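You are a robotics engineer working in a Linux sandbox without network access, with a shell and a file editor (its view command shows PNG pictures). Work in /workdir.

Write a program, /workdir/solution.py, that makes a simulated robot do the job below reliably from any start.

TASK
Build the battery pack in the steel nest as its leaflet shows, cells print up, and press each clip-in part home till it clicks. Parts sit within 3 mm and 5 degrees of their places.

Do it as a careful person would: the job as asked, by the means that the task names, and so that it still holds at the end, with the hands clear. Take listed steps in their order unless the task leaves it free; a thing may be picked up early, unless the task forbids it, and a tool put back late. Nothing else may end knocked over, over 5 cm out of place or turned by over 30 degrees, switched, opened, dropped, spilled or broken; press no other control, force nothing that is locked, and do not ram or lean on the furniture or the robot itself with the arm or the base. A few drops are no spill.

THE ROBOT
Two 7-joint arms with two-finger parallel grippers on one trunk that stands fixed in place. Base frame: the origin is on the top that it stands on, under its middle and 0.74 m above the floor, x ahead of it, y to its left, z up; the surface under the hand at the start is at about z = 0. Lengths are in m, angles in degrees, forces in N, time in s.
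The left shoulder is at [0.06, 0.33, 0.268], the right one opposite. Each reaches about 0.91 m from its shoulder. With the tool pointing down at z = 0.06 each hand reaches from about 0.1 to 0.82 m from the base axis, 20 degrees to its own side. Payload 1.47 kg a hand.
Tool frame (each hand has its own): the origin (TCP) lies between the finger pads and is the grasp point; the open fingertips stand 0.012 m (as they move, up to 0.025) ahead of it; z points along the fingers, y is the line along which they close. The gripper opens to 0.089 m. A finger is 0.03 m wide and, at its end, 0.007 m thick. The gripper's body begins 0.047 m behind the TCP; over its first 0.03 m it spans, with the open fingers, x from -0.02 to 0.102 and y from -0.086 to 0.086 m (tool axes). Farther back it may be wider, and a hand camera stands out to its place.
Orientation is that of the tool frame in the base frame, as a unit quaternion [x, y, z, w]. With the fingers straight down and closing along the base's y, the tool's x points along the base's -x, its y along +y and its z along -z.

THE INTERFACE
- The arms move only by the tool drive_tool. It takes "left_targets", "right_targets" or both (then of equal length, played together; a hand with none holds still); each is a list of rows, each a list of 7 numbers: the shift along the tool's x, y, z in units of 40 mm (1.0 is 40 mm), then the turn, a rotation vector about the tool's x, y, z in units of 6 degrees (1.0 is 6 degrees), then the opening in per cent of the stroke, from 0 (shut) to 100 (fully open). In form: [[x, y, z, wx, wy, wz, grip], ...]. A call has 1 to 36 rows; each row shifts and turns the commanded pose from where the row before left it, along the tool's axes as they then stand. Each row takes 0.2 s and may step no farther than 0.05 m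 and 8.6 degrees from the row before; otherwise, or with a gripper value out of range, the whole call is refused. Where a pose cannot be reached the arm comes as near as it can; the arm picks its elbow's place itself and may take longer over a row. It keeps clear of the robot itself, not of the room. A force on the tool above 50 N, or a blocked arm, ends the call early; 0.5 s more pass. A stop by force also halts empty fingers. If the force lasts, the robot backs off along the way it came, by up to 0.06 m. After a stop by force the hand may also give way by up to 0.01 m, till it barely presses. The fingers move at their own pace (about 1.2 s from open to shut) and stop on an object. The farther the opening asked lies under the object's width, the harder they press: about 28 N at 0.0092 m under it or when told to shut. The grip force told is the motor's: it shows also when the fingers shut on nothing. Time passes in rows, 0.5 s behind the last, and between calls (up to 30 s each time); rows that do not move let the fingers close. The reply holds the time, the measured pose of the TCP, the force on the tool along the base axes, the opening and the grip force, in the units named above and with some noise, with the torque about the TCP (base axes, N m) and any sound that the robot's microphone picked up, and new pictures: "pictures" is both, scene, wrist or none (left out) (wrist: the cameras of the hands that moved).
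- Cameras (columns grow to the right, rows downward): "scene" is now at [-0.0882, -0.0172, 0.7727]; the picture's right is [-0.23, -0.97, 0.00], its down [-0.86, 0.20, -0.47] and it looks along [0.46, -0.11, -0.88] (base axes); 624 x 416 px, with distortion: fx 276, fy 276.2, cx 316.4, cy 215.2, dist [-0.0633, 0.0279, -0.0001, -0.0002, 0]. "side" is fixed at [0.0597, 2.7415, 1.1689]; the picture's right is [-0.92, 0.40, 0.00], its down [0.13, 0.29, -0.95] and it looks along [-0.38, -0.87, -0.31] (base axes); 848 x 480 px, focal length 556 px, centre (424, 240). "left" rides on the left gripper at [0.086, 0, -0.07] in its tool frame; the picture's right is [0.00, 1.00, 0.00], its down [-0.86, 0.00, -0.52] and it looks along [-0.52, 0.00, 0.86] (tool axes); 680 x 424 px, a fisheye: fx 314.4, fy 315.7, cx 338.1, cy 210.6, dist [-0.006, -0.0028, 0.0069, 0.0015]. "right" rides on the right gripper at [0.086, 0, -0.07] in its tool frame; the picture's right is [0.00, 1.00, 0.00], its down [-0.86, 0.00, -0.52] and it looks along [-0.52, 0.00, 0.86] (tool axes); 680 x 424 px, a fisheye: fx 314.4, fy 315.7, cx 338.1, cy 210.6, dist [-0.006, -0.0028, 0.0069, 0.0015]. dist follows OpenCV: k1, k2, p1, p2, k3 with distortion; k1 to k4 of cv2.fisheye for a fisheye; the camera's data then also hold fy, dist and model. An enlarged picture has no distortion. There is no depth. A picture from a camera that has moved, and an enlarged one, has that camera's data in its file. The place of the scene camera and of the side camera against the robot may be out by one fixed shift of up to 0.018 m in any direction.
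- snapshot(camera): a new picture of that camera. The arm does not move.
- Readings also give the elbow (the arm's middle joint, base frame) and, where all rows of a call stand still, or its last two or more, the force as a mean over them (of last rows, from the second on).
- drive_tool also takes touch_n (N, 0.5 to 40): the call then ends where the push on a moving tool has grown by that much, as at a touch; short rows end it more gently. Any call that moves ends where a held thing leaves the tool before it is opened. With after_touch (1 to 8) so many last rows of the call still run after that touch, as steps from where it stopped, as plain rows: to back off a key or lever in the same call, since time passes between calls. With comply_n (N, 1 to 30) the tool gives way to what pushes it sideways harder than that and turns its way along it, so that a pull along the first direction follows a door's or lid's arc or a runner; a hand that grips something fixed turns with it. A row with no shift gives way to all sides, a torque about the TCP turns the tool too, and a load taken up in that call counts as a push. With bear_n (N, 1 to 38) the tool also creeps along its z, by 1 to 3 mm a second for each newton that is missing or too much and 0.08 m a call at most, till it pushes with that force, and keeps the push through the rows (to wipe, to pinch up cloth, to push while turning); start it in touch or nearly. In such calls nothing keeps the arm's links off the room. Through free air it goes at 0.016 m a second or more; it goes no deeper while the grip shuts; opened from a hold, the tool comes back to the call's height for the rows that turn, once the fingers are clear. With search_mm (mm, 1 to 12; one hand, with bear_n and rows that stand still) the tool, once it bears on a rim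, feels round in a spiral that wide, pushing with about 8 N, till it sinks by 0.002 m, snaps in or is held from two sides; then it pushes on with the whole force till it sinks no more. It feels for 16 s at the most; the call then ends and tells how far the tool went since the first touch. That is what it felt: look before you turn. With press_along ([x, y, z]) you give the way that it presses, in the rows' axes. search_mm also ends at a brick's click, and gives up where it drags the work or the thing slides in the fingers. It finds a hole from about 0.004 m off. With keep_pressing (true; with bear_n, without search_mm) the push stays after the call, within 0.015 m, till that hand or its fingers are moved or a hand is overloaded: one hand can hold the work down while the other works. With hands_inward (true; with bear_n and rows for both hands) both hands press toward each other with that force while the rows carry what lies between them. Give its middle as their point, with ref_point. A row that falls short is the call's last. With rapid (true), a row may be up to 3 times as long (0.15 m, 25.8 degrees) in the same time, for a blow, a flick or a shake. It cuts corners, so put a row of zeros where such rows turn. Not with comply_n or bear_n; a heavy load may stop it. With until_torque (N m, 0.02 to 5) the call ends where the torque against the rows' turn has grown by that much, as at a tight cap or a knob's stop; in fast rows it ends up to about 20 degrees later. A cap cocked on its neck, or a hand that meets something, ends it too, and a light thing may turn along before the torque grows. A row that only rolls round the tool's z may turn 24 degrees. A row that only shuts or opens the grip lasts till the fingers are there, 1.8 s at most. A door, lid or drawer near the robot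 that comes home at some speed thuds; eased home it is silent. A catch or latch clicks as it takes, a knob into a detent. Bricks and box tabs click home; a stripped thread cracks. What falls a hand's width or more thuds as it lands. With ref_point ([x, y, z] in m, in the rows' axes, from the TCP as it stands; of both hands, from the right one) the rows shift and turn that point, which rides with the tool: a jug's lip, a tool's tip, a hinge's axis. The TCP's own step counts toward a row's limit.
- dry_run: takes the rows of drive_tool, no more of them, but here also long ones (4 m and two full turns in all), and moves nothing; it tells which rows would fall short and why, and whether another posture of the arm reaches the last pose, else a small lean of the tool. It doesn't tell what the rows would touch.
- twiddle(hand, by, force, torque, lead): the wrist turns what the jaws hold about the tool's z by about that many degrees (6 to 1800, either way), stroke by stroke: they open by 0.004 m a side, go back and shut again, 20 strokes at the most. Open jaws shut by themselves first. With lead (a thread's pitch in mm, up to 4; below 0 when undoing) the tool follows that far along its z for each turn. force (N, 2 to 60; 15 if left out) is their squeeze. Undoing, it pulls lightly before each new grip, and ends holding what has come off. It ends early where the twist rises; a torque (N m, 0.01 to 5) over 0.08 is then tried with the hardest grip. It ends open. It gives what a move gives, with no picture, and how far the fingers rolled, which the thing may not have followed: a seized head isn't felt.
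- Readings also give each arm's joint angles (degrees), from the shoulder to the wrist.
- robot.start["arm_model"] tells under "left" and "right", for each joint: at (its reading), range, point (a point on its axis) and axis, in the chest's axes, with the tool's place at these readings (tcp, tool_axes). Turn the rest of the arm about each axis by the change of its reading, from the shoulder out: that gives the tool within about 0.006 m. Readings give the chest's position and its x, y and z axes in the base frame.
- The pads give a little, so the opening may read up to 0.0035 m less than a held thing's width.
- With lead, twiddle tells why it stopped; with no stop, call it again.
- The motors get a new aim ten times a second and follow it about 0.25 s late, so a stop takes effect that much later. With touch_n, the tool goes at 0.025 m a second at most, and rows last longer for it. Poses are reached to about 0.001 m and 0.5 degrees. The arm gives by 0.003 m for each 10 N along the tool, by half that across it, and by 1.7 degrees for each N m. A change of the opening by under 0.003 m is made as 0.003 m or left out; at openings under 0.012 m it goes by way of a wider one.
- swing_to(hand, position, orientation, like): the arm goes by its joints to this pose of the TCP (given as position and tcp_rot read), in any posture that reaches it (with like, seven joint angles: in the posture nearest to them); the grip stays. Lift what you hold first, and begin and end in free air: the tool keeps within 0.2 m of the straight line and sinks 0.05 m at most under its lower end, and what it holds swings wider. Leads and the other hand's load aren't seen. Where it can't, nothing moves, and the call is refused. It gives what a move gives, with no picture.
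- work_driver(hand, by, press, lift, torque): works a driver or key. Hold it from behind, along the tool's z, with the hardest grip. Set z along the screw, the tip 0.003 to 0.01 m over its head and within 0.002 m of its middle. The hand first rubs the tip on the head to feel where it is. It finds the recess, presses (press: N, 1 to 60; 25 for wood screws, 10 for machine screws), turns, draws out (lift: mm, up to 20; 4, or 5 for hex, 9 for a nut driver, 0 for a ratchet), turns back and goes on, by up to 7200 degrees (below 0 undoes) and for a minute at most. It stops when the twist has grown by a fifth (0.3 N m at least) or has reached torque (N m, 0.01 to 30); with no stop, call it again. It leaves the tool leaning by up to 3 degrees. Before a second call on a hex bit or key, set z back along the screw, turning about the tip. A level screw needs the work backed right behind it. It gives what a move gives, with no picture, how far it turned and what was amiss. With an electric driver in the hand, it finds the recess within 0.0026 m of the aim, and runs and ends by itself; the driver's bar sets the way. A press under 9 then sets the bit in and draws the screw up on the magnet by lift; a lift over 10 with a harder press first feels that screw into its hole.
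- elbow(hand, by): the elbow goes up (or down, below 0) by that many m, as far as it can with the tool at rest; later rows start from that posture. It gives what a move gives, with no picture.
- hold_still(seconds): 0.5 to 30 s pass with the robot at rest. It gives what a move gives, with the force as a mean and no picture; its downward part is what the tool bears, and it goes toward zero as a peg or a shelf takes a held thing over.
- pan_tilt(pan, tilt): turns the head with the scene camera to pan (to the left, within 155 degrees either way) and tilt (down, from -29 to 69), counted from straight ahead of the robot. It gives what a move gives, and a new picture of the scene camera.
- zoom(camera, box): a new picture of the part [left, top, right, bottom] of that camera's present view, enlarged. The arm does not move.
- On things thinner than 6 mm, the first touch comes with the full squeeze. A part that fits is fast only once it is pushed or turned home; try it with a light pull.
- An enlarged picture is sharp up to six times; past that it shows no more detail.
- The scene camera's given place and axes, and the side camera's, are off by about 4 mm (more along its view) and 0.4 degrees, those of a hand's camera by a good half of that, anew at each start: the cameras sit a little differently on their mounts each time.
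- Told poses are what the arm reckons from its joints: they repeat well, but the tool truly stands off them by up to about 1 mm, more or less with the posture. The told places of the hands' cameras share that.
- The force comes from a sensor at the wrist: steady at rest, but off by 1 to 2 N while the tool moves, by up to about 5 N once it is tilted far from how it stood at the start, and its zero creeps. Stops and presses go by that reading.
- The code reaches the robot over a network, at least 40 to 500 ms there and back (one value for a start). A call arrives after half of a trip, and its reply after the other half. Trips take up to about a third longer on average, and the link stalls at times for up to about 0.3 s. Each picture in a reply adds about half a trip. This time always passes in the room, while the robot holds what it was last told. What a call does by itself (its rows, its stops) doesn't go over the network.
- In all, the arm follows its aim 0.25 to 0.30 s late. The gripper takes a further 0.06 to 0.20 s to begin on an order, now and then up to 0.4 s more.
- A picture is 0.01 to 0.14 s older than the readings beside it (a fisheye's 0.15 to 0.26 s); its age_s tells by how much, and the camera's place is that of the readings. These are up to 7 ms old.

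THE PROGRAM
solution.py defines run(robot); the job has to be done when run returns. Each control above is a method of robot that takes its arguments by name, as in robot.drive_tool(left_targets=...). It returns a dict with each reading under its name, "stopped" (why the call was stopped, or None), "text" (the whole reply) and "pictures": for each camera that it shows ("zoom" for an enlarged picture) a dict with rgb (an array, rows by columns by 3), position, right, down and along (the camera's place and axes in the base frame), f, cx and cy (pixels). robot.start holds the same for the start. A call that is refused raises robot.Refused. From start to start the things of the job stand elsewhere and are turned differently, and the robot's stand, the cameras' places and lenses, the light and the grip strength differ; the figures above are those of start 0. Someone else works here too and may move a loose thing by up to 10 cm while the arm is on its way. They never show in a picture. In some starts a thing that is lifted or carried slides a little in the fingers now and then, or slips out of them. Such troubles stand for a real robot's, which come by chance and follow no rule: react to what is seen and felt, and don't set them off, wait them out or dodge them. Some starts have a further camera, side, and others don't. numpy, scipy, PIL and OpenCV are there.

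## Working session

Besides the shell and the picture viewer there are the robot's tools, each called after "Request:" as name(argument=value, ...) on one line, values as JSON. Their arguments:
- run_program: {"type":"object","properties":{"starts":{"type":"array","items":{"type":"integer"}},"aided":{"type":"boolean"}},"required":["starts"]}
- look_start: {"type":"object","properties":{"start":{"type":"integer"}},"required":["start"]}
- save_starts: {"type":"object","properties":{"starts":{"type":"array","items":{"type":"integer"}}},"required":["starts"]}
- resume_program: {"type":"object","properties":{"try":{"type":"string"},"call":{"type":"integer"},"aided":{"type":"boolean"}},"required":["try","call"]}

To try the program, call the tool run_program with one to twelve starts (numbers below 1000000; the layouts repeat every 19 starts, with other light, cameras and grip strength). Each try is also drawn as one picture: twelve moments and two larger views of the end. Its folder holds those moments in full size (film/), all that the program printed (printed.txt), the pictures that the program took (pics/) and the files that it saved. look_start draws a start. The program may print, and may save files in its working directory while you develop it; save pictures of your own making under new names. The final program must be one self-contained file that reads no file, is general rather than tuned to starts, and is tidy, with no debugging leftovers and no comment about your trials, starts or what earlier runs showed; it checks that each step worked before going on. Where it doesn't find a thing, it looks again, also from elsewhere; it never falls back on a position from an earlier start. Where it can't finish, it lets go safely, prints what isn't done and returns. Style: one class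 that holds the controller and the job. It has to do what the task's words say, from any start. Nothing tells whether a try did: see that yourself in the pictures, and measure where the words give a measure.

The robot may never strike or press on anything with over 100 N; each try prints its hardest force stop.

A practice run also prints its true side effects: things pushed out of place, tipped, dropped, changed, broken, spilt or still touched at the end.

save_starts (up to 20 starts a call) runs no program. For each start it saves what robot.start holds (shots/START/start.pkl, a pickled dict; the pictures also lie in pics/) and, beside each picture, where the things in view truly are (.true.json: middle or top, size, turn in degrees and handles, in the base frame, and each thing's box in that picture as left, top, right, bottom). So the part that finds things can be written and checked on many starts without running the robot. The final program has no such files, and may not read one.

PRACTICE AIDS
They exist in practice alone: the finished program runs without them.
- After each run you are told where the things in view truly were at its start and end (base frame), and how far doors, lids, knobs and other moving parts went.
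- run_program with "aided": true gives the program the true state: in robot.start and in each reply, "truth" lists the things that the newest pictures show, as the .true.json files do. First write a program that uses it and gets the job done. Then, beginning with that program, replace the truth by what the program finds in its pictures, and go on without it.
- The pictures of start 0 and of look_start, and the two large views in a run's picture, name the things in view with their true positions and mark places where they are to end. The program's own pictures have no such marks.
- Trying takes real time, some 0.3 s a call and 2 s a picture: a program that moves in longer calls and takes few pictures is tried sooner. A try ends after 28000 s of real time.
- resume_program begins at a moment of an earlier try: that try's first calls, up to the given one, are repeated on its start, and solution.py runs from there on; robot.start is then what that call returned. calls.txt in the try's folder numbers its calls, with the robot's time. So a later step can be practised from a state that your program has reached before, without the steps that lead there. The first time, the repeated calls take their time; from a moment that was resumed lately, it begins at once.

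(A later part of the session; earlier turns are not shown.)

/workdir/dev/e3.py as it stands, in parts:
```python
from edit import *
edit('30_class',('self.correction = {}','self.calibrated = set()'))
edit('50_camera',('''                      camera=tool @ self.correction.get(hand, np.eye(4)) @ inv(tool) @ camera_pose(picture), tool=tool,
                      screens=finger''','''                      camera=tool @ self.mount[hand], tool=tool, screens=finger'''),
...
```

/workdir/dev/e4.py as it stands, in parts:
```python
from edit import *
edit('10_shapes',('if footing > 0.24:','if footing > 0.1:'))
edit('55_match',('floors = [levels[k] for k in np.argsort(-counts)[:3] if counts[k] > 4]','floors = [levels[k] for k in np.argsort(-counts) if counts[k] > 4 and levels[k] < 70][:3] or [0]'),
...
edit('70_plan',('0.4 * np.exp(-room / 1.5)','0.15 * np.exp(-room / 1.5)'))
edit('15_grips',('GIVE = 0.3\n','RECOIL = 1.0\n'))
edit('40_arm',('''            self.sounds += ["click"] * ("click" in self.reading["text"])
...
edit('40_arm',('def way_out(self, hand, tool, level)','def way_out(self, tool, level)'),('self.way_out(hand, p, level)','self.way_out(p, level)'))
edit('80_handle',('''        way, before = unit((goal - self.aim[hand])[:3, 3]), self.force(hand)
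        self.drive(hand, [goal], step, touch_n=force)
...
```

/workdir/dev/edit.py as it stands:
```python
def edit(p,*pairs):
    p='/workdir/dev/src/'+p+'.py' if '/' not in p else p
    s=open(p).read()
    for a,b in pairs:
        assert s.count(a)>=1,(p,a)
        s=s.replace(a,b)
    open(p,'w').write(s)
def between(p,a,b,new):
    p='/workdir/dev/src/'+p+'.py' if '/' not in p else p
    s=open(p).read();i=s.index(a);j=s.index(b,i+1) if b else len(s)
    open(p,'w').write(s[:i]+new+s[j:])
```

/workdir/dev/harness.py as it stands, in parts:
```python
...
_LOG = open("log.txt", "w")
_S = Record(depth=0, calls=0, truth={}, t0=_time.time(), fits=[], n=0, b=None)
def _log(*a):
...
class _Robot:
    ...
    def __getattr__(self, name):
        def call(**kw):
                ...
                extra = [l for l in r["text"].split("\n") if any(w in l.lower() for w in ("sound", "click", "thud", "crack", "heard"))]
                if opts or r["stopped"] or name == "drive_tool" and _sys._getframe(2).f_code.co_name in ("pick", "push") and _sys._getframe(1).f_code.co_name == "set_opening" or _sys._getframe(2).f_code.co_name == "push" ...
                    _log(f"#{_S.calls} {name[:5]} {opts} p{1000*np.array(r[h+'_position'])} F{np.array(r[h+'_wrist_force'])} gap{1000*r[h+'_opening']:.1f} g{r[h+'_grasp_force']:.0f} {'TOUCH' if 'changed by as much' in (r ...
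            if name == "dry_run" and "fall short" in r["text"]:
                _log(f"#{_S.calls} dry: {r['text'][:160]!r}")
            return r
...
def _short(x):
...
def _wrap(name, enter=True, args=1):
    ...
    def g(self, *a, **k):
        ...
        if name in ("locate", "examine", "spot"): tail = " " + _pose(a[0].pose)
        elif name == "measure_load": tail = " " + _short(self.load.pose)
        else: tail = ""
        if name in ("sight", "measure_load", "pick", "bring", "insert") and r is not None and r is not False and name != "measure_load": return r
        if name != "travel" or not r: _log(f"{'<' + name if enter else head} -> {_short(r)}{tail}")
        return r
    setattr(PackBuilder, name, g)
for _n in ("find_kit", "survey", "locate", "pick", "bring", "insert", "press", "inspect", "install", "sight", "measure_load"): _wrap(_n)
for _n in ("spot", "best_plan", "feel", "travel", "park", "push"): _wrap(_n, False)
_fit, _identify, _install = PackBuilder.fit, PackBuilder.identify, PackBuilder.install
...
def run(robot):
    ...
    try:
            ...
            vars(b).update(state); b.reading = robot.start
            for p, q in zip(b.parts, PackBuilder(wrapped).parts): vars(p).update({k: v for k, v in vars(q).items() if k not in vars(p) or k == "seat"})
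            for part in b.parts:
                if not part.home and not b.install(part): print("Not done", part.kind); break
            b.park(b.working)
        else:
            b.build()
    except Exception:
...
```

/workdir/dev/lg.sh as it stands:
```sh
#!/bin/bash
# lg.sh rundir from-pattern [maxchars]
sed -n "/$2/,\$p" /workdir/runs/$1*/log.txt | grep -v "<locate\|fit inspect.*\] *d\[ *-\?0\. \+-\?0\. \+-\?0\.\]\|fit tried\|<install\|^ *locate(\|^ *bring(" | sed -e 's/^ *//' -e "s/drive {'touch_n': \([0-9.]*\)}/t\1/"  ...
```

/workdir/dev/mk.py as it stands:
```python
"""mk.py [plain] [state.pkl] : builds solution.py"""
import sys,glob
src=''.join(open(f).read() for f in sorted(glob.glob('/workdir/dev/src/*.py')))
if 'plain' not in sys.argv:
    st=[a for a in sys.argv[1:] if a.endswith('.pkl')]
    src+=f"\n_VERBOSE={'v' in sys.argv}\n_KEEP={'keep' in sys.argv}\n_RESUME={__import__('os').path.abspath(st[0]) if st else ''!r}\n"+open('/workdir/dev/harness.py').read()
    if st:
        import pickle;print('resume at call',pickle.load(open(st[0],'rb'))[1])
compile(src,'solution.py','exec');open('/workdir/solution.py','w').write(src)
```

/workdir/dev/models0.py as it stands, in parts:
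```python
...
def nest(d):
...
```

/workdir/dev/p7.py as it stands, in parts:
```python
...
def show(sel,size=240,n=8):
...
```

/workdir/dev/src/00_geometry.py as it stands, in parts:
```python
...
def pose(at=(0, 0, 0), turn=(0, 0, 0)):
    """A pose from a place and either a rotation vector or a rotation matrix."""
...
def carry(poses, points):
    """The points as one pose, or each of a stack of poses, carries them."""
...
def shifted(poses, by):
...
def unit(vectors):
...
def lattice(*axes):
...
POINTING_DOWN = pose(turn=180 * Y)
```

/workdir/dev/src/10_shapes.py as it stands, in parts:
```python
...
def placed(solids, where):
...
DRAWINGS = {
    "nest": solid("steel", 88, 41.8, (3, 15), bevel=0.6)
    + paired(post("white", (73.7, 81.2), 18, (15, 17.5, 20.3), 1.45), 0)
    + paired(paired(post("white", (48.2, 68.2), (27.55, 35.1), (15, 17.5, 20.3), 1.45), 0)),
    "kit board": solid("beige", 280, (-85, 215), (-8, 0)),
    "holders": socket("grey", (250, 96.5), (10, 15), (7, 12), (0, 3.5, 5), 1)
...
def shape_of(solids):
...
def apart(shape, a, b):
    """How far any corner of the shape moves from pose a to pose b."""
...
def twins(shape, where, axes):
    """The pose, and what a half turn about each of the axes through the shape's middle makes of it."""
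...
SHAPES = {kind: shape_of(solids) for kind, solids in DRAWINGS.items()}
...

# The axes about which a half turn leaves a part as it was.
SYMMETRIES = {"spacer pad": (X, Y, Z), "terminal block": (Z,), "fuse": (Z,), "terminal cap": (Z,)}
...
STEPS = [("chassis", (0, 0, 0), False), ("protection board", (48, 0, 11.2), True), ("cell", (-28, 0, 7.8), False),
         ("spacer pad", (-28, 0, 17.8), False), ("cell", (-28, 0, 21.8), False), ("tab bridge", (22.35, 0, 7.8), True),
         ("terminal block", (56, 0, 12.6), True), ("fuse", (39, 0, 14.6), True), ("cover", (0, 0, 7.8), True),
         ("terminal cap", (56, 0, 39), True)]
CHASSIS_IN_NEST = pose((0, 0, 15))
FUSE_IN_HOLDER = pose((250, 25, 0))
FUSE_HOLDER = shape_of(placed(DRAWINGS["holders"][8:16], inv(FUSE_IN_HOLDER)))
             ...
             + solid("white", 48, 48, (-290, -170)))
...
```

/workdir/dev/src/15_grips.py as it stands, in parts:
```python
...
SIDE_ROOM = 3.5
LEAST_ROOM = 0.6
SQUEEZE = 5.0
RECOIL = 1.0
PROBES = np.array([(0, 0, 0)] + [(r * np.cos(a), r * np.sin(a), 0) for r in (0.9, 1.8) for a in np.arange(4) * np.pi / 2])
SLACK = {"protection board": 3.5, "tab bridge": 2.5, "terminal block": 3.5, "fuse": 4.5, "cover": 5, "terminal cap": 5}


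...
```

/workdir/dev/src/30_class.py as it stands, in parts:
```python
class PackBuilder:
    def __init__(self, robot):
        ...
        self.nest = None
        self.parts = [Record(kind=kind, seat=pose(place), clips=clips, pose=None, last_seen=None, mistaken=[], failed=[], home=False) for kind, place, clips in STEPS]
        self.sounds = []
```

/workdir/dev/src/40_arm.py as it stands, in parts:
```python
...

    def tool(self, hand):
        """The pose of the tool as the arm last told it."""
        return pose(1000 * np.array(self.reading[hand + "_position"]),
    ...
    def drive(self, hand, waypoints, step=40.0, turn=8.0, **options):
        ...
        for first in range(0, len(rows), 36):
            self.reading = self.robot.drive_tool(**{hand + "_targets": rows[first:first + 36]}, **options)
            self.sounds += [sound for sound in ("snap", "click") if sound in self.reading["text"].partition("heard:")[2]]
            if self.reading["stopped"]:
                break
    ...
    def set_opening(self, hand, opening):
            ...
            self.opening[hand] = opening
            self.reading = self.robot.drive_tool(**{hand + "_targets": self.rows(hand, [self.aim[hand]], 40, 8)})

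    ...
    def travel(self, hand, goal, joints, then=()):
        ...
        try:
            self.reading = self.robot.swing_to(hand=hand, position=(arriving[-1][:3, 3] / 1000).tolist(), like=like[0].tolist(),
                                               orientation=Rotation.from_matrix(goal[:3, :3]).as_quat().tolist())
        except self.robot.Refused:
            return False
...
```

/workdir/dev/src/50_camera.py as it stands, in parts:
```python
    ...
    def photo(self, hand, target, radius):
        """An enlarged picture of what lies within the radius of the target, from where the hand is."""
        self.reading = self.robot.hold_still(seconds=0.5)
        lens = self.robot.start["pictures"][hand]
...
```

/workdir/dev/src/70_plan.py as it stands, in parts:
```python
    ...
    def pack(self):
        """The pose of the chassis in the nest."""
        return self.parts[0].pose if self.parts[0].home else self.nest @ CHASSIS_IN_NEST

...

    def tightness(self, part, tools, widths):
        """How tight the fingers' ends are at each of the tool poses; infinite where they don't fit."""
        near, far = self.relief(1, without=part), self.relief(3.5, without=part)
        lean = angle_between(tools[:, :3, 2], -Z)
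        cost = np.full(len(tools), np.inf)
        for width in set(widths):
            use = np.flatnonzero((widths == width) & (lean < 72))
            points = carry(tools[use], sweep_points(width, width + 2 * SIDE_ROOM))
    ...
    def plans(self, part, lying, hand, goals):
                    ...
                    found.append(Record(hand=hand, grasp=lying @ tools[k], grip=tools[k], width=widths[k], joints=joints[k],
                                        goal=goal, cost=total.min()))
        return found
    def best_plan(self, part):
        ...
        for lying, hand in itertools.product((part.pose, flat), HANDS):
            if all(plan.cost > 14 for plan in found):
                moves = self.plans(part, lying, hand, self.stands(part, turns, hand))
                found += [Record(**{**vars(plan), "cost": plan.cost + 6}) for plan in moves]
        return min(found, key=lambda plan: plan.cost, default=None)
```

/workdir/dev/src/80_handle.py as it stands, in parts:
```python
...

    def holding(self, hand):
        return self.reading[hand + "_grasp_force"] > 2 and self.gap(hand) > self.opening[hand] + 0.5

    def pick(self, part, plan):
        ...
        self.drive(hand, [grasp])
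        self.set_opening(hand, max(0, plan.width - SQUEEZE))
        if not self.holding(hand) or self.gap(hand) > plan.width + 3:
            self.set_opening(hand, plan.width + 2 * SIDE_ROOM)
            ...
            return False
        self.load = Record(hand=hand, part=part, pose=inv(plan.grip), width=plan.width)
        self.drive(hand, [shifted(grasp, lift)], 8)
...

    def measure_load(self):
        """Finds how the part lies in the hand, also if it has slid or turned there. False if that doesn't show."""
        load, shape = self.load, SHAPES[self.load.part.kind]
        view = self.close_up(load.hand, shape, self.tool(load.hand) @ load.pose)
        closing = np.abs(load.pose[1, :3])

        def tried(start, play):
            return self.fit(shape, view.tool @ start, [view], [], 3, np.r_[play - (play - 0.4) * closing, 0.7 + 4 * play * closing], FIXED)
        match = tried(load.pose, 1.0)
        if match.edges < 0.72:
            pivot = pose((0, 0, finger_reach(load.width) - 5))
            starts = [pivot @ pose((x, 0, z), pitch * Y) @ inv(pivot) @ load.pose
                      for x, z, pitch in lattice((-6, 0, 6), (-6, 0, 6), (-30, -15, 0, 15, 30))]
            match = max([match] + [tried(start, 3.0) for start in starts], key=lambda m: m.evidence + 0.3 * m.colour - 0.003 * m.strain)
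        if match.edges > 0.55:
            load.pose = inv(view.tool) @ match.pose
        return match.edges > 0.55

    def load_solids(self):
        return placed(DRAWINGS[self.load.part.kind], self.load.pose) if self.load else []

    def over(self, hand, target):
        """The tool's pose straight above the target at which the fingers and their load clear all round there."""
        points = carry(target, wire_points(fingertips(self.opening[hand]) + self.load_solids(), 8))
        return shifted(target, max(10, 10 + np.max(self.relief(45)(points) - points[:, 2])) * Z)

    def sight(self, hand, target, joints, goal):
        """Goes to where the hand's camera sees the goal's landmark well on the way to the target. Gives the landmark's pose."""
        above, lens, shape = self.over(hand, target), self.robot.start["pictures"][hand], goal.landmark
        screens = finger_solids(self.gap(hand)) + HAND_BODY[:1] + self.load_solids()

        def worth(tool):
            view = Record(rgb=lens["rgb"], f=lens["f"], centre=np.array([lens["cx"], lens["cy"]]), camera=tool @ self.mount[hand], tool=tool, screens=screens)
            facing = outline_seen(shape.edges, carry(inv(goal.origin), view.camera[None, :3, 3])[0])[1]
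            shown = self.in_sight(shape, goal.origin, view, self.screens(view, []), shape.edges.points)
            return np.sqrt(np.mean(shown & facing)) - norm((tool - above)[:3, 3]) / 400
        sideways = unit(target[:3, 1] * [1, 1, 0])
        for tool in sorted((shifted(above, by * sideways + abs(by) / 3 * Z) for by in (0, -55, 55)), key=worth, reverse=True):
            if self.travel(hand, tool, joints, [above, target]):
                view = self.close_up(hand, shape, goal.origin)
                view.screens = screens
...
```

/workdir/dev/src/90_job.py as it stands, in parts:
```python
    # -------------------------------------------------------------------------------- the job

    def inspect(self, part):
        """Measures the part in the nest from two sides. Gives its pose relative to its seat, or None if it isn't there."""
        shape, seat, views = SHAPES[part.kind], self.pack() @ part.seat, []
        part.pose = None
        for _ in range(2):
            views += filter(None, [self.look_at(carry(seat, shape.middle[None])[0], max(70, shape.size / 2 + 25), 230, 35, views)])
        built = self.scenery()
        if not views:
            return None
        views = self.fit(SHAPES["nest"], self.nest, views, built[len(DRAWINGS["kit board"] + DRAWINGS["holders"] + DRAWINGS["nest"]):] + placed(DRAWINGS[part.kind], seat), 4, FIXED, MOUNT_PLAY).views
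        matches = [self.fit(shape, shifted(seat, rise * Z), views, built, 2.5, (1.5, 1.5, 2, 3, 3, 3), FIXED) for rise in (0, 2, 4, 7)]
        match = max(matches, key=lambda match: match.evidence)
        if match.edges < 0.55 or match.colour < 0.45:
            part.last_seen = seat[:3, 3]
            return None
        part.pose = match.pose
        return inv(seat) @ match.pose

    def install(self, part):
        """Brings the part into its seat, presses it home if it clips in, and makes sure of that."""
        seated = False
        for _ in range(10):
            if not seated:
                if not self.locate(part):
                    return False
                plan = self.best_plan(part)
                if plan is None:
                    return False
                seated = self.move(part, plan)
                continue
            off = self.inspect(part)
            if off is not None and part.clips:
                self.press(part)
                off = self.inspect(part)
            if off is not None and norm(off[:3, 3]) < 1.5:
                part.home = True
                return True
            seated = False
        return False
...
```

View /workdir/dev/a.png

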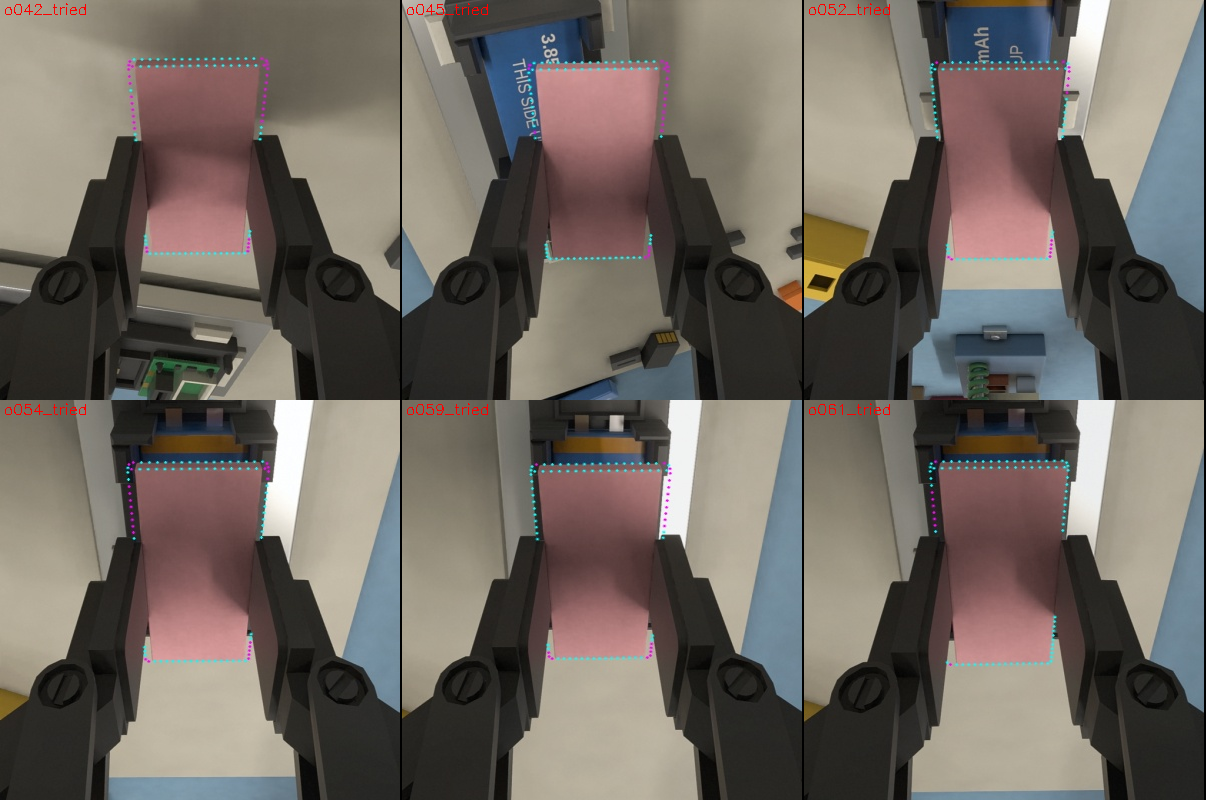

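```bash
cd /workdir/dev; cp -r src src_014; cat p15.py; cat > e5.py <<'EOF'
from edit import *
edit('30_class',
 ('''        self.parts = [Record(kind=kind, seat=pose(place), clips=clips, pose=None, last_seen=None, mistaken=[], failed=[], home=False) for kind, place, clips in STEPS]
        self.sounds = []
''','''        self.clicks = 0
        self.parts = [Record(kind=kind, seat=pose(place), clips=clips, home=False, pose=None, last_seen=None,
                             mistaken=[], failed=[], detours=0) for kind, place, clips in STEPS]

'''))
edit('40_arm',
 ('''    def tool(self, hand):
''','''    def call(self, control, **arguments):
        """Calls one of the robot's controls, keeps its readings and counts the clicks that were heard."""
        self.reading = getattr(self.robot, control)(**arguments)
        heard = self.reading["text"].partition("heard:")[2].partition("\\n")[0]
        self.clicks += heard.count("snap") + heard.count("click")

    def tool(self, hand):
'''),
 ('''            self.reading = self.robot.drive_tool(**{hand + "_targets": rows[first:first + 36]}, **options)
            self.sounds += [sound for sound in ("snap", "click") if sound in self.reading["text"].partition("heard:")[2]]
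''','''            self.call("drive_tool", **{hand + "_targets": rows[first:first + 36]}, **options)
'''),
 ('''self.reading = self.robot.drive_tool(**{hand + "_targets": self.rows(hand, [self.aim[hand]], 40, 8)})''',
  '''self.call("drive_tool", **{hand + "_targets": self.rows(hand, [self.aim[hand]], 40, 8)})'''),
 ('''            self.reading = self.robot.swing_to(hand=hand, position=(arriving[-1][:3, 3] / 1000).tolist(), like=like[0].tolist(),
                                               orientation=Rotation.from_matrix(goal[:3, :3]).as_quat().tolist())
''','''            self.call("swing_to", hand=hand, position=(arriving[-1][:3, 3] / 1000).tolist(), like=like[0].tolist(),
                      orientation=Rotation.from_matrix(goal[:3, :3]).as_quat().tolist())
'''))
edit('50_camera',('self.reading = self.robot.hold_still(seconds=0.5)','self.call("hold_still", seconds=0.5)'))
edit('15_grips',
 ('LEAST_ROOM = 0.6','LEAST_ROOM = 0.4'),
 ('''PROBES = np.array([(0, 0, 0)] + [(r * np.cos(a), r * np.sin(a), 0) for r in (0.9, 1.8) for a in np.arange(4) * np.pi / 2])
SLACK = {"protection board": 3.5, "tab bridge": 2.5, "terminal block": 3.5, "fuse": 4.5, "cover": 5, "terminal cap": 5}
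''','''PROBES = 1.2 * np.array([0 * X, X, -X, Y, -Y])
HARDEST_PUSH = 47.0
GIVE = np.array([0.15, 0.15, 0.3])

# How far above its seat a clip-in part may stand in its socket before it is pressed.
SLACK = {"protection board": 3.5, "tab bridge": 2.5, "terminal block": 3.5, "fuse": 5.3, "cover": 5, "terminal cap": 5}
'''))
edit('70_plan',
 ('''    def tightness(self, part, tools, widths):
        """How tight the fingers' ends are at each of the tool poses; infinite where they don't fit."""
        near, far = self.relief(1, without=part), self.relief(3.5, without=part)
''','''    def tightness(self, part, tools, widths, margin=1):
        """How tight the fingers' ends are at each of the tool poses; infinite where they don't fit."""
        near, far = self.relief(margin, without=part), self.relief(3.5, without=part)
'''),
 ('(lean < 72))','(lean < 76 - 4 * margin))'),
 ('''            if all(plan.cost > 14 for plan in found):
                moves = self.plans(part, lying, hand, self.stands(part, turns, hand))
                found += [Record(**{**vars(plan), "cost": plan.cost + 6}) for plan in moves]
        return min(found, key=lambda plan: plan.cost, default=None)
''','''            if all(plan.cost > 14 + 6 * part.detours for plan in found):
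                moves = self.plans(part, lying, hand, self.stands(part, turns, hand))
                found += [Record(**{**vars(plan), "cost": plan.cost + 6 + 6 * part.detours, "detour": True}) for plan in moves]
        return min(found, key=lambda plan: plan.cost, default=None)
'''),
 ('goal=goal, cost=total.min()))','goal=goal, cost=total.min(), detour=False))'))
between('80_handle','    def measure_load(self)',None,'''    def measure_load(self):
        """Finds how the part lies in the hand, also if it has slid or turned there. False if that doesn't show."""
        load, shape = self.load, SHAPES[self.load.part.kind]
        view = self.close_up(load.hand, shape, self.tool(load.hand) @ load.pose)
        closing = np.abs(load.pose[1, :3])
        if load.part.kind in SOFT:
            squashed = np.diag([*(1 - np.round(closing) * (1 - self.gap(load.hand) / load.width)), 1])
            shape = shape_of(placed(shape.solids, pose(shape.middle) @ squashed @ pose(-shape.middle)))

        def tried(start, play):
            slack = np.r_[play - (play - 0.4) * closing, 0.7 + 4 * play * closing]
            return self.fit(shape, view.tool @ start, [view], [], 3, slack, FIXED)
        match = tried(load.pose, 1.0)
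        if match.edges < 0.72:
            pivot = pose((0, 0, finger_reach(load.width) - 5))
            starts = [pivot @ pose((x, 0, z), pitch * Y) @ inv(pivot) @ load.pose
                      for x, z, pitch in lattice((-6, 0, 6), (-6, 0, 6), (-30, -15, 0, 15, 30))]
            match = max([match] + [tried(start, 3.0) for start in starts],
                        key=lambda match: match.evidence + 0.3 * match.colour - 0.003 * match.strain)
        if match.edges > 0.55:
            load.pose = inv(view.tool) @ match.pose
        return match.edges > 0.55 and self.holding()

    def load_solids(self):
        return placed(DRAWINGS[self.load.part.kind], self.load.pose) if self.load else []

    def over(self, hand, target):
        """The tool's pose straight above the target at which the fingers and their load clear all round there."""
        points = carry(target, wire_points(fingertips(self.opening[hand]) + self.load_solids(), 8))
        return shifted(target, max(10, 10 + np.max(self.relief(45)(points) - points[:, 2])) * Z)

    def sight(self, target, joints, goal):
        """Takes the load to where the camera sees the goal's landmark well on the way to the target. Gives the landmark's pose."""
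        hand, shape = self.load.hand, goal.landmark
        above, lens = self.over(hand, target), self.robot.start["pictures"][hand]
        screens = finger_solids(self.gap(hand)) + HAND_BODY[:1] + self.load_solids()

        def worth(tool):
            view = Record(rgb=lens["rgb"], f=lens["f"], centre=np.array([lens["cx"], lens["cy"]]),
                          camera=tool @ self.mount[hand], tool=tool, screens=screens)
            facing = outline_seen(shape.edges, carry(inv(goal.origin), view.camera[None, :3, 3])[0])[1]
            shown = self.in_sight(shape, goal.origin, view, self.screens(view, []), shape.edges.points)
            return np.sqrt(np.mean(shown & facing)) - norm((tool - above)[:3, 3]) / 400
        sideways = unit(target[:3, 1] * [1, 1, 0])
        for tool in sorted((shifted(above, by * sideways + abs(by) / 3 * Z) for by in (0, -55, 55)), key=worth, reverse=True):
            if self.holding() and self.travel(hand, tool, joints, [above, target]):
                view = self.close_up(hand, shape, goal.origin)
                view.screens = screens
                match = self.fit(shape, goal.origin, [view], [], 5, (4, 4, 1.5, 0.15, 0.15, 1.5), FIXED)
                if match.edges > 0.5:
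                    return match.pose
        return None

    def insert(self, target, slack):
        """Lowers the load to the target, feeling round for the way in if it lands on a rim. False if it finds none."""
        hand = self.load.hand
        self.drive(hand, [self.over(hand, target)], 15)
        for offset in PROBES:
            aimed = shifted(target, self.nest[:3, :3] @ offset)
            self.drive(hand, [shifted(aimed, (self.aim[hand] - aimed)[2, 3] * Z)])
            clicks = self.clicks
            short = self.feel(hand, shifted(aimed, -1.5 * Z), 4.0, 1.2) - 1.5
            if self.clicks > clicks or short < slack and self.holding():
                return True
            if not self.holding():
                return False
            self.drive(hand, [shifted(aimed, (short + 2.5) * Z)])
        self.drive(hand, [self.over(hand, target)], 8)
        return False

    def ways_to(self, goals):
        """The goals' poses that the load can be brought to as it lies in the hand now, the best first."""
        hand, part, ways = self.load.hand, self.load.part, []
        for goal in goals:
            tools, widths = goal.poses @ inv(self.load.pose), np.full(len(goal.poses), self.load.width)
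            joints, cost = self.awkwardness(part, hand, tools, widths)
            cost += self.tightness(part, shifted(tools, (goal.short + (1.5 if goal.final else 3)) * Z), widths, margin=0)
            cost += goal.costs + np.abs(joints - self.joints(hand)).max(1) / 250
            ways += [Record(goal=goal, pose=goal.poses[k], tool=tools[k], joints=joints[k], cost=cost[k])
                     for k in np.flatnonzero(np.isfinite(cost))]
        return sorted(ways, key=lambda way: way.cost)

    def bring(self, goals):
        """Takes the load to the best of the goals and lets go of it there. False if it is still in the hand, or lost."""
        hand, part, unreached = self.load.hand, self.load.part, 0
        for _ in range(3):
            ways = self.ways_to(goals)[unreached:] if self.holding() else []
            if not ways:
                break
            way, slack, shift = ways[0], 8, np.eye(4)
            if way.goal.landmark:
                origin = self.sight(way.tool, way.joints, way.goal)
                if origin is None:
                    unreached += 1
                    continue
                slack, shift = SLACK.get(part.kind, 1.5), origin @ inv(way.goal.origin)
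            elif not self.travel(hand, self.over(hand, way.tool), way.joints, [way.tool]):
                unreached += 1
                continue
            before = self.load.pose
            if not self.measure_load():
                break
            if apart(SHAPES[part.kind], before, self.load.pose) < 2 and self.insert(shift @ way.pose @ inv(self.load.pose), slack):
                self.let_go()
                return True
        return False

    def let_go(self):
        """Opens the fingers and draws them up and away."""
        hand, part, width = self.load.hand, self.load.part, self.load.width
        part.pose = self.tool(hand) @ self.load.pose
        self.load = None
        self.set_opening(hand, width + 2 * SIDE_ROOM)
        here = self.aim[hand]
        self.drive(hand, [shifted(here, (self.over(hand, here) - here)[2, 3] * unit(Z - here[2, 1] * here[:3, 1]))], 8)

    def put_away(self):
        """Frees the hand: sets the load down on the kit board, or else where it was taken from, or notes that it is lost."""
        hand, part, plan = self.load.hand, self.load.part, self.load.plan
        goals = [Record(**{**vars(goal), "costs": goal.costs + 3 * turns}) for turns in range(3) for goal in self.stands(part, turns, hand)]
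        if self.bring(goals):
            return
        if self.holding():
            self.travel(hand, shifted(self.over(hand, plan.grasp), 15 * Z), plan.joints)
        if self.holding():
            self.feel(hand, shifted(self.aim[hand], -self.aim[hand][2, 3] * Z))
            self.let_go()
        else:
            part.last_seen = carry(self.tool(hand) @ self.load.pose, SHAPES[part.kind].middle[None])[0] * [1, 1, 0] + 13 * Z
            part.pose, self.load = None, None
            self.drive(hand, [self.over(hand, self.aim[hand])], 8)

    def move(self, part, plan):
        """Carries the plan out. The hand is empty afterwards, whether that worked or not."""
        part.detours += plan.detour
        if not (self.pick(part, plan) and self.measure_load() and self.bring([plan.goal])):
            part.failed.append(plan.grasp)
        if self.load:
            self.put_away()

    def press(self, part):
        """Sets the shut fingertips on top of the part and presses it home."""
        shape = SHAPES[part.kind]
        summit = shape.corners[shape.corners[:, 2] > shape.high[2] - 0.5]
        spot = self.pack() @ part.seat @ pose((*(summit.min(0) + summit.max(0))[:2] / 2, shape.high[2]))
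        tools = np.array([spot @ pose(turn=yaw * Z) @ POINTING_DOWN @ pose((x, 0, -finger_reach(0)))
                          for yaw in range(0, 360, 90) for x in (-9, -6, 0, 6, 9)])
        points = carry(tools, wire_points(fingertips(0), 3))
        tight = sum(weight * ((points[..., 2] - self.relief(margin, without=part)(points)).min(1) < 1)
                    for margin, weight in ((1.5, 100), (3.5, 3)))
        for hand in self.hands():
            joints, cost = self.awkwardness(part, hand, tools, np.zeros(len(tools)))
            cost += tight + norm((tools - spot)[:, :2, 3], axis=1) / 4 + np.abs(joints - self.joints(hand)).max(1) / 250
            for k in np.argsort(cost)[:min(3, np.sum(cost < 100))]:
                self.take_over(hand)
                self.set_opening(hand, 0)
                if self.travel(hand, self.over(hand, tools[k]), joints[k], [shifted(tools[k], -15 * Z)]):
                    self.push(hand, tools[k], SLACK[part.kind] + 4)
                    return

    def push(self, hand, target, slack):
        """Pushes down onto the target, harder and harder, till something clicks.

        The arm gives under the load, sideways too, so it is steered to keep the push straight.
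        """
        above, unloaded, clicks = self.aim[hand], self.force(hand), self.clicks
        if self.feel(hand, shifted(target, -2 * Z)) < slack + 2:
            contact = self.aim[hand]
            for _ in range(16):
                force = self.force(hand) - unloaded
                if self.clicks > clicks or force[2] > HARDEST_PUSH - 1:
                    break
                step = GIVE * force + 0.7 * (contact - self.tool(hand))[:3, 3]
                step[2] = -GIVE[2] * min(7, HARDEST_PUSH - force[2])
                goal = shifted(self.aim[hand], step)
                self.call("drive_tool", **{hand + "_targets": self.rows(hand, [goal] * 3, 1, 8)})
                self.aim[hand] = self.tool(hand) if self.reading["stopped"] else goal
                if self.reading["stopped"]:
                    break
            above = [shifted(contact, (self.tool(hand) - contact)[2, 3] * Z), above]
        self.drive(hand, np.reshape(above, (-1, 4, 4)), 4)

''')
edit('80_handle',
 ('''    def holding(self, hand):
        return self.reading[hand + "_grasp_force"] > 2 and self.gap(hand) > self.opening[hand] + 0.5
''','''    def holding(self):
        """Whether something keeps the working hand's fingers from closing as far as they were told to."""
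        hand = self.working
        return self.reading[hand + "_grasp_force"] > 2 and self.gap(hand) > self.opening[hand] + 0.5
'''),
 ('if not self.holding(hand) or self.gap','if not self.holding() or self.gap'),
 ('pose=inv(plan.grip), width=plan.width)','pose=inv(plan.grip), width=plan.width, plan=plan)'))
edit('10_shapes',
 ('''# The axes about which''','''# The parts that squash in a grip.
SOFT = {"spacer pad"}

# The axes about which'''),
 ('''FUSE_IN_HOLDER = pose((250, 25, 0))''','''BLOCK_IN_HOLDER = pose((250, 96.5, 0))
FUSE_IN_HOLDER = pose((250, 25, 0))'''))
open('src/90_job.py','w').write('''    # -------------------------------------------------------------------------------- the job

    def off_seat(self, part):
        """How far the part's corners are from their places at the most: sideways and upward."""
        shape, seat = SHAPES[part.kind], self.pack() @ part.seat
        offs = [carry(twin, shape.corners) - carry(seat, shape.corners) for twin in twins(shape, part.pose, SYMMETRIES.get(part.kind, ()))]
        off = min(offs, key=norm)
        return norm(off[:, :2], axis=1).max(), off[:, 2].max()

    def in_seat(self, part, allowance=0):
        """Whether the part lies in its seat; a clip-in part may still have to be pressed."""
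        if part.pose is None:
            return False
        sideways, upward = self.off_seat(part)
        return sideways < 2.8 + allowance and upward < SLACK.get(part.kind, 1.8) + 1 + allowance + (part.kind == "fuse")

    def inspect(self, part):
        """Measures the part in the pack against the nest, from two sides. It has no pose afterwards if it isn't there."""
        shape, seat, views = SHAPES[part.kind], self.pack() @ part.seat, []
        middle = carry(seat, shape.middle[None])[0]
        for _ in range(2):
            views += filter(None, [self.look_at(middle, max(70, shape.size / 2 + 25), 230, 35, views)])
        part.pose, part.last_seen = None, middle
        if views:
            pack = [body for other in self.parts if other.home or other is part
                    for body in placed(DRAWINGS[other.kind], self.pack() @ other.seat)]
            views = self.fit(SHAPES["nest"], self.nest, views, pack, 4, FIXED, MOUNT_PLAY).views
            matches = [self.fit(shape, shifted(seat, rise * Z), views, self.scenery(), 2.5, (1.5, 1.5, 2, 3, 3, 3), FIXED)
                       for rise in (0, 2, 4, 7)]
            match = max(matches, key=lambda match: match.evidence)
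            if match.edges > 0.55 and match.colour > 0.45:
                part.pose = match.pose

    def secure(self, part, clicks):
        """Presses a clip-in part that lies in its seat till it has clicked or is seen to be right down. True if it is home."""
        for _ in range(2):
            if part.clips and self.clicks == clicks and self.in_seat(part):
                self.press(part)
                self.inspect(part)
        if not part.clips:
            return self.in_seat(part)
        return self.clicks > clicks or self.in_seat(part) and self.off_seat(part)[1] < 0.6

    def install(self, part):
        """Brings the part into its seat, by way of other places if need be, and makes sure that it is home."""
        clicks = self.clicks
        for attempt in range(12):
            if not self.locate(part):
                return False
            if attempt == 0 or not self.secure(part, clicks):
                plan = self.best_plan(part)
                if plan is None:
                    return False
                self.move(part, plan)
                if not self.in_seat(part, allowance=2):
                    continue
                self.inspect(part)
                if not self.secure(part, clicks):
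                    continue
            part.pose, part.home = self.pack() @ part.seat, True
            return True
        return False

    def build(self):
        if not self.find_kit():
            return
        for part in self.parts:
            if part.kind == "tab bridge":
                part.mistaken.append((self.nest @ BLOCK_IN_HOLDER)[:3, 3])
        for part in self.survey(self.parts):
            self.locate(part)
        for part in self.parts:
            if not self.install(part):
                return

    def run(self):
        """Does the job and leaves the hands empty and clear, however far it got."""
        try:
            self.build()
        except self.robot.Refused as refusal:
            print("The robot refused a move:", refusal)
        if self.load:
            self.put_away()
        if self.working:
            self.park(self.working)
        left = [part.kind for part in self.parts if not part.home]
        print("Not done: " + ", ".join(left) if left else "The pack is built.")


def run(robot):
    PackBuilder(robot).run()
''')
EOF
python e5.py; grep -n "self.pack()" src/*.py | head -30
```

```text
from p1 import *
S=pickle.load(open('scenes.pkl','rb'))
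def scene(r,upto):
    nest,P=S[r];b=builder();b.nest=nest
    for p,T in zip(b.parts,P): p.pose=T.copy()
    for p in b.parts: p.pose=b.settled(p,p.pose)
    for p in b.parts[:upto]: p.pose=b.pack()@p.seat;p.home=True
    return b,b.parts[upto]
if __name__=='__main__':
  for r,k in (('21',3),('27',3),('37',3),('25',3),('28',3),('20',7),('23',7),('30',7),('33',7),('36',7),('37',6)):
    b,p=scene(r,k);g=grips_on(p.kind)
    t=b.tightness(p,p.pose@g.tools,g.widths);s=b.tightness(p,b.seats(p)[0].poses[0]@g.tools,g.widths)
    body=carry(p.pose,SHAPES[p.kind].corners)
    print(r,p.kind,len(t),np.isfinite(t).sum(),np.isfinite(s).sum(),np.isfinite(t+s).sum(),body[:,2].min().round(2),body[:,2].max().round(2),p.pose[2,:3])
src/70_plan.py:15:        return [Record(poses=seat[None], costs=0, landmark=landmark, origin=self.pack(), final=True, short=2.5 if part.kind == "fuse" else 0)
src/70_plan.py:16:                for seat in twins(SHAPES[part.kind], self.pack() @ part.seat, SYMMETRIES.get(part.kind, ())) if seat[2, 2] > 0]
src/80_handle.py:197:        spot = self.pack() @ part.seat @ pose((*(summit.min(0) + summit.max(0))[:2] / 2, shape.high[2]))
src/90_job.py:5:        shape, seat = SHAPES[part.kind], self.pack() @ part.seat
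src/90_job.py:19:        shape, seat, views = SHAPES[part.kind], self.pack() @ part.seat, []
src/90_job.py:26:                    for body in placed(DRAWINGS[other.kind], self.pack() @ other.seat)]
src/90_job.py:60:            part.pose, part.home = self.pack() @ part.seat, True
```

```bash
cd /workdir/dev; cat > e6.py <<'EOF'
from edit import *
edit('70_plan',('''        return self.parts[0].pose if self.parts[0].home else self.nest @ CHASSIS_IN_NEST''','''        return self.nest @ CHASSIS_IN_NEST'''))
edit('80_handle',
('''            above = [shifted(contact, (self.tool(hand) - contact)[2, 3] * Z), above]
        self.drive(hand, np.reshape(above, (-1, 4, 4)), 4)
''','''            self.drive(hand, [shifted(contact, ((self.tool(hand) - contact)[2, 3] + 1) * Z)], 4)
        self.drive(hand, [above], 8)
'''),
('max(0, plan.width - SQUEEZE))','max(0, plan.width - SQUEEZE - 2 * (part.kind in SOFT)))'))
between('90_job','    def secure','    def build','''    def secure(self, part, clicks):
        """Presses the part if it stands in its socket and hasn't clicked since the given count. True if it is home then."""
        if part.clips and self.clicks == clicks and self.in_seat(part):
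            self.press(part)
            self.inspect(part)
        if part.clips:
            part.home = self.clicks > clicks or self.in_seat(part) and self.off_seat(part)[1] < 0.6
        else:
            part.home = self.in_seat(part)
        if part.home:
            part.pose = self.pack() @ part.seat
        return part.home

    def install(self, part):
        """Brings the part into its seat, by way of other places if need be, and makes sure that it is home."""
        for _ in range(12):
            if not self.locate(part) or self.secure(part, self.clicks):
                break
            if part.pose is not None:
                plan, clicks = self.best_plan(part), self.clicks
                if plan is None:
                    break
                self.move(part, plan)
                if self.in_seat(part, allowance=2):
                    self.inspect(part)
                    if self.secure(part, clicks):
                        break
        return part.home

''')
edit('/workdir/dev/harness.py',
('''if opts or r["stopped"] or name == "drive_tool" and _sys._getframe(2).f_code.co_name in ("pick", "push") and _sys._getframe(1).f_code.co_name == "set_opening" or _sys._getframe(2).f_code.co_name == "push" and r[h+'_wrist_force'][2] > 5 or extra''',
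 '''up = [_sys._getframe(k).f_code.co_name for k in (2, 3)]
                if opts and (r["stopped"] or opts.get("touch_n") != 3) or r["stopped"] or up == ["set_opening", "pick"] and r[h+'_opening'] * 1000 < _S.gap - 1 or up[0] == "push" or extra'''),
('''            if name == "dry_run" and''','''                _S.gap = 1000 * r[h + '_opening']
            if name == "dry_run" and'''),
('n=0, b=None)','n=0, b=None, gap=0)'),
('''_log(f"#{_S.calls} dry: {r['text'][:160]!r}")''','''_log(f"#{_S.calls} dry: {r['text'].partition('(')[2][:70]!r}")'''),
('''"press", "inspect", "install", "sight", "measure_load")''','''"press", "inspect", "install", "sight", "measure_load", "put_away")'''),
('''        elif name == "measure_load": tail = " " + _short(self.load.pose)''','''        elif name == "measure_load": tail = " " + _short(self.load.pose)
        elif name == "inspect": tail = " " + (_short(inv(self.pack() @ a[0].seat) @ a[0].pose) + " off" + _short(self.off_seat(a[0])) if a[0].pose is not None else "LOST")'''),
('''"travel", "park", "push"): _wrap''','''"travel", "park"): _wrap'''),
('''        if name != "travel" or not r:''','''        if (name != "travel" or not r) and not (name == "feel" and not r) and name not in ("press", "put_away"):'''),
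('''            b.park(b.working)
        else:
            b.build()''','''            b.park(b.working)
        else:
            b.run()'''),
('''if k not in vars(p) or k == "seat"})''','''if k not in vars(p) or k == "seat"})
            for p in b.parts:
                if p.home: p.pose = b.pack() @ p.seat'''))
EOF
python e6.py; python mk.py ../runs/014_start19/state8.pkl; head -3 ../runs/014_start19/calls.txt
```

```text
resume at call 751
1 0.2 s dry_run
2 5.8 s drive_tool
3 6.9 s hold_still
```

Request:
resume_program(try="014_start19", call=751, aided=true)

```text
start 19: the program ran to its end; ended at 1389 s after 140 calls; force stops 0; side effects: none; picture: runs/015_start19/film.png
truly, at the start (base frame, m): pack chassis middle [0.26, 0.115, 0.023], turned -90.0 degrees; pack cell middle [0.242, -0.384, 0.009], turned -169.0 degrees; spacer pad middle [0.379, -0.159, 0.01], turned -165.0 degrees; pack cell middle [0.299, -0.241, 0.013], turned -90.0 degrees; protection board middle [0.447, -0.24, 0.021], turned -90.0 degrees; tab bridge middle [0.127, -0.209, 0.005], turned 111.0 degrees; terminal block middle [0.324, -0.327, 0.014], turned 154.0 degrees; fuse middle [0.411, -0.355, 0.011], turned -96.0 degrees; pack cover middle [0.437, 0.092, 0.023], turned 149.0 degrees; terminal cap middle [0.447, -0.315, 0.014], turned 17.0 degrees; pack leaflet middle [0.643, -0.128, 0.133], turned -86.0 degrees; pack kit board middle [0.335, -0.08, 0.008], turned -90.0 degrees; assembly nest middle [0.27, -0.08, 0.018], turned -90.0 degrees; work t-shirt middle [0.134, -0.544, 0.046], its own corners (two of the hem, then the upper outer ends) [[0.092, -0.641, 0.002], [0.11, -0.61, 0.002], [0.173, -0.641, 0.031], [0.16, -0.639, 0.004]],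 the middle of its top edge [0.156, -0.485, 0.079], 12% lying open; new anvil middle [0.365, 0.25, 0.019], turned -90.0 degrees; anvil holder middle [0.365, 0.25, 0.005], turned -90.0 degrees
truly, at the end (base frame, m): pack chassis middle [0.271, -0.079, 0.038], turned -90.0 degrees; pack cell middle [0.271, -0.054, 0.051], turned -90.0 degrees; spacer pad middle [0.271, -0.051, 0.043], turned -90.0 degrees; pack cell middle [0.271, -0.054, 0.036], turned -90.0 degrees; protection board middle [0.27, -0.127, 0.039], turned -90.0 degrees; tab bridge middle [0.27, -0.101, 0.043], turned -91.0 degrees; terminal block middle [0.27, -0.135, 0.053], turned -90.0 degrees; fuse middle [0.27, -0.118, 0.047], turned 89.0 degrees; pack cover middle [0.271, -0.079, 0.046], turned -90.0 degrees; terminal cap middle [0.27, -0.135, 0.068], turned 89.0 degrees; folded work t-shirt middle [0.124, -0.829, 0.029], turned -89.0 degrees; work t-shirt middle [0.134, -0.544, 0.046], its own corners (two of the hem, then the upper outer ends) [[0.092, -0.641, 0.002], [0.11, -0.61, 0.002], [0.173, -0.641, 0.031], [0.16, -0.639, 0.004]], the middle of its top edge [0.156, -0.485, 0.079], 12% lying open; folded work t-shirt middle [0.141, -0.824, 0.009], turned -91.0 degrees; stop bar middle [0.293, 0.4, 0.096], turned -90.0 degrees; upper die shoe middle [0.287, 0.4, 0.073], turned -90.0 degrees; knurled nut middle [0.242, 0.4, 0.055], turned -90.0 degrees
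calls 891 real 1763s home 10
```

```bash
cd /workdir/dev; ./lg.sh 015_start19 "install(cover" 9000
```

```text
install(cover) @751 t1452
identify o001 e0.97 c0.96 ev1.61 st22 [-170.8 167.9 0.4]r[0.3 0.2 -120.5] mk-0.0
best_plan(cover) -> right final=True cost0.5 w53.9 lean0/0 tip[-0. 0. 23.3]
pick(cover) @759 t1466
#760 drive {} p[439.2 119.6 179.3] F[-0.9 0.2 0.8] gap60.8 g0 
fit pick o002 e0.97 c0.96 ev1.50 st1 [-171.7 168.1 0.5]r[0.2 0.1 -120.6] d[0.2 0.9 0.5]
#767 t2.5 p[437.1 92.6 50.9] F[-0.5 0.3 0.5] gap60.8 g0 
#769 drive {} p[437.2 92.7 51.2] F[-0.7 0.1 0.7] gap54.0 g16 
<measure_load -> True [-0.3 -0.2 43.8]r[-0.1 180. 0.2]
fit sight o004 e0.79 c0.60 ev0.93 st0 [0.4 1. 15.7]r[0. 0. -0.] d[1. -0.4 0.7]
<measure_load -> True [-0.3 -0.2 43.8]r[-0.1 180. 0.3]
#781 t4.0 p[271. -80.2 78.2] F[-0.6 0.3 -0.1] gap54.0 g16 
#782 t4.0 p[270.9 -80. 75.9] F[-0.7 0.4 0.7] gap54.0 g16 TOUCH 
feel(right) -> 2.16
inspect(cover) @784 t1533
fit inspect o007 e0.95 c0.97 ev1.59 st1 [0.5 0.1 25.1]r[0.2 0.1 -0.] d[0.1 -0.5 2.3]
<inspect -> None [0.5 0.1 2.3]r[0.2 0.1 -0.] off[0.50,2.47]
press(cover) @793 t1545
#797 t3.0 p[270.1 -79.9 86.4] F[-0.7 1. 1.3] gap0.0 g22 TOUCH 
feel(right) -> 4.90
#798 drive {} p[270.5 -79.6 86.2] F[-1.3 0. 5.4] gap0.0 g22 
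#799 drive {} p[270.5 -79.5 86.1] F[-1.3 -0.9 9.4] gap0.0 g22 
#800 drive {} p[270.7 -79. 85.7] F[-2.8 -2.4 14.3] gap0.0 g22 
#801 drive {} p[270.6 -79. 85.6] F[-1.5 -0.4 16.8] gap0.0 g22 
#802 drive {} p[270.6 -79. 85.5] F[-2.8 0.2 21.] gap0.0 g22 
#803 drive {} p[270.2 -79.2 84.4] F[-1.9 -0.1 23.2] gap0.0 g22 ['heard: snap']
inspect(cover) @805 t1585
fit inspect o009 e0.96 c0.97 ev1.58 st0 [0.1 0.2 23.8]r[0. 0.1 0.] d[0.2 -0.1 1.]
<inspect -> None [0.1 0.2 1.1]r[0. 0.1 0.] off[0.32,1.19]
install(terminal cap) @814 t1598
identify o010 e0.89 c1.00 ev0.81 st3 [235.6 176.1 0.5]r[0.8 0.2 -73.5] mk-0.0
best_plan(terminal cap) -> right final=True cost0.7 w18.0 lean0/0 tip[0. -0. 4.8]
pick(terminal cap) @822 t1615
#823 drive {} p[413.9 -337.5 101.5] F[-0.5 0.6 0.8] gap25.2 g0 
fit pick o011 e0.90 c0.99 ev0.67 st0 [235.3 176.5 0.5]r[-0. 0. -73.5] d[0.4 0.3 0.5]
#830 t2.5 p[447.4 -313.9 35.7] F[-0.5 0.7 1.2] gap25.2 g0 
#832 drive {} p[447.5 -313.9 35.9] F[-0.6 0.7 1.1] gap18.0 g16 
<measure_load -> True [0. -0.2 28.7]r[127.2 127.1 0.7]
fit sight o013 e0.93 c0.92 ev1.50 st1 [-0.5 0.4 16.1]r[0.1 0. 0.1] d[0.3 0.5 1.1]
<measure_load -> True [0.1 -0.3 28.9]r[124. 124.5 7.1]
fit sight o015 e0.91 c0.91 ev1.42 st1 [-0.6 0.5 16.3]r[0.1 0. 0.1] d[0.5 0.6 1.3]
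<measure_load -> True [1.3 -0.3 27.4]r[-126.1 -126.6 1.8]
fit sight o017 e0.94 c0.93 ev1.53 st1 [-0.4 0.6 16.3]r[0.1 0.1 -0.] d[0.6 0.4 1.3]
<measure_load -> True [1.5 -0.3 27.2]r[-126.1 -126.4 2.4]
#856 t4.0 p[270.2 -135.3 94.1] F[-0.1 -0.3 0.6] gap18.0 g16 TOUCH 
feel(right) -> 5.24
inspect(terminal cap) @858 t1692
fit inspect o020 e0.76 c0.81 ev0.64 st1 [56.1 -0.7 55.7]r[0.9 -0.5 -0.9] d[-0.7 -0.1 1.7]
<inspect -> None [0.1 -0.7 1.8]r[0.8 -0.5 -1.] off[1.05,2.04]
press(terminal cap) @867 t1704
#871 t3.0 p[270.2 -135.5 98.7] F[-0.7 0.7 2.] gap0.0 g22 TOUCH 
feel(right) -> 4.70
#872 drive {} p[270.7 -135.2 98.5] F[-1.3 -0.7 6.4] gap0.0 g22 
#873 drive {} p[270.9 -135.3 98.3] F[-0.9 -1. 9.6] gap0.0 g22 
#874 drive {} p[270.9 -135.1 98.1] F[-1.1 -1.4 13.5] gap0.0 g22 
#875 drive {} p[271.1 -134.9 97.9] F[-2.3 -3.1 18.5] gap0.0 g22 
#876 drive {} p[271.2 -134.9 97.8] F[-1.6 -3.5 22.] gap0.0 g21 
#877 drive {} p[271.2 -135.1 97.6] F[-0.9 -3.9 25.3] gap0.0 g22 
#878 drive {} p[270.7 -135.4 96.8] F[0.3 -2.8 26.3] gap0.0 g23 ['heard: snap']
inspect(terminal cap) @880 t1744
fit inspect o022 e0.74 c0.79 ev0.61 st1 [55.8 -0.5 54.5]r[1.5 -0.3 -1.3] d[-0.5 0.2 0.5]
<inspect -> None [-0.2 -0.5 0.5]r[1.5 -0.3 -1.3] off[1.13,0.93]
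park(right) -> True
```

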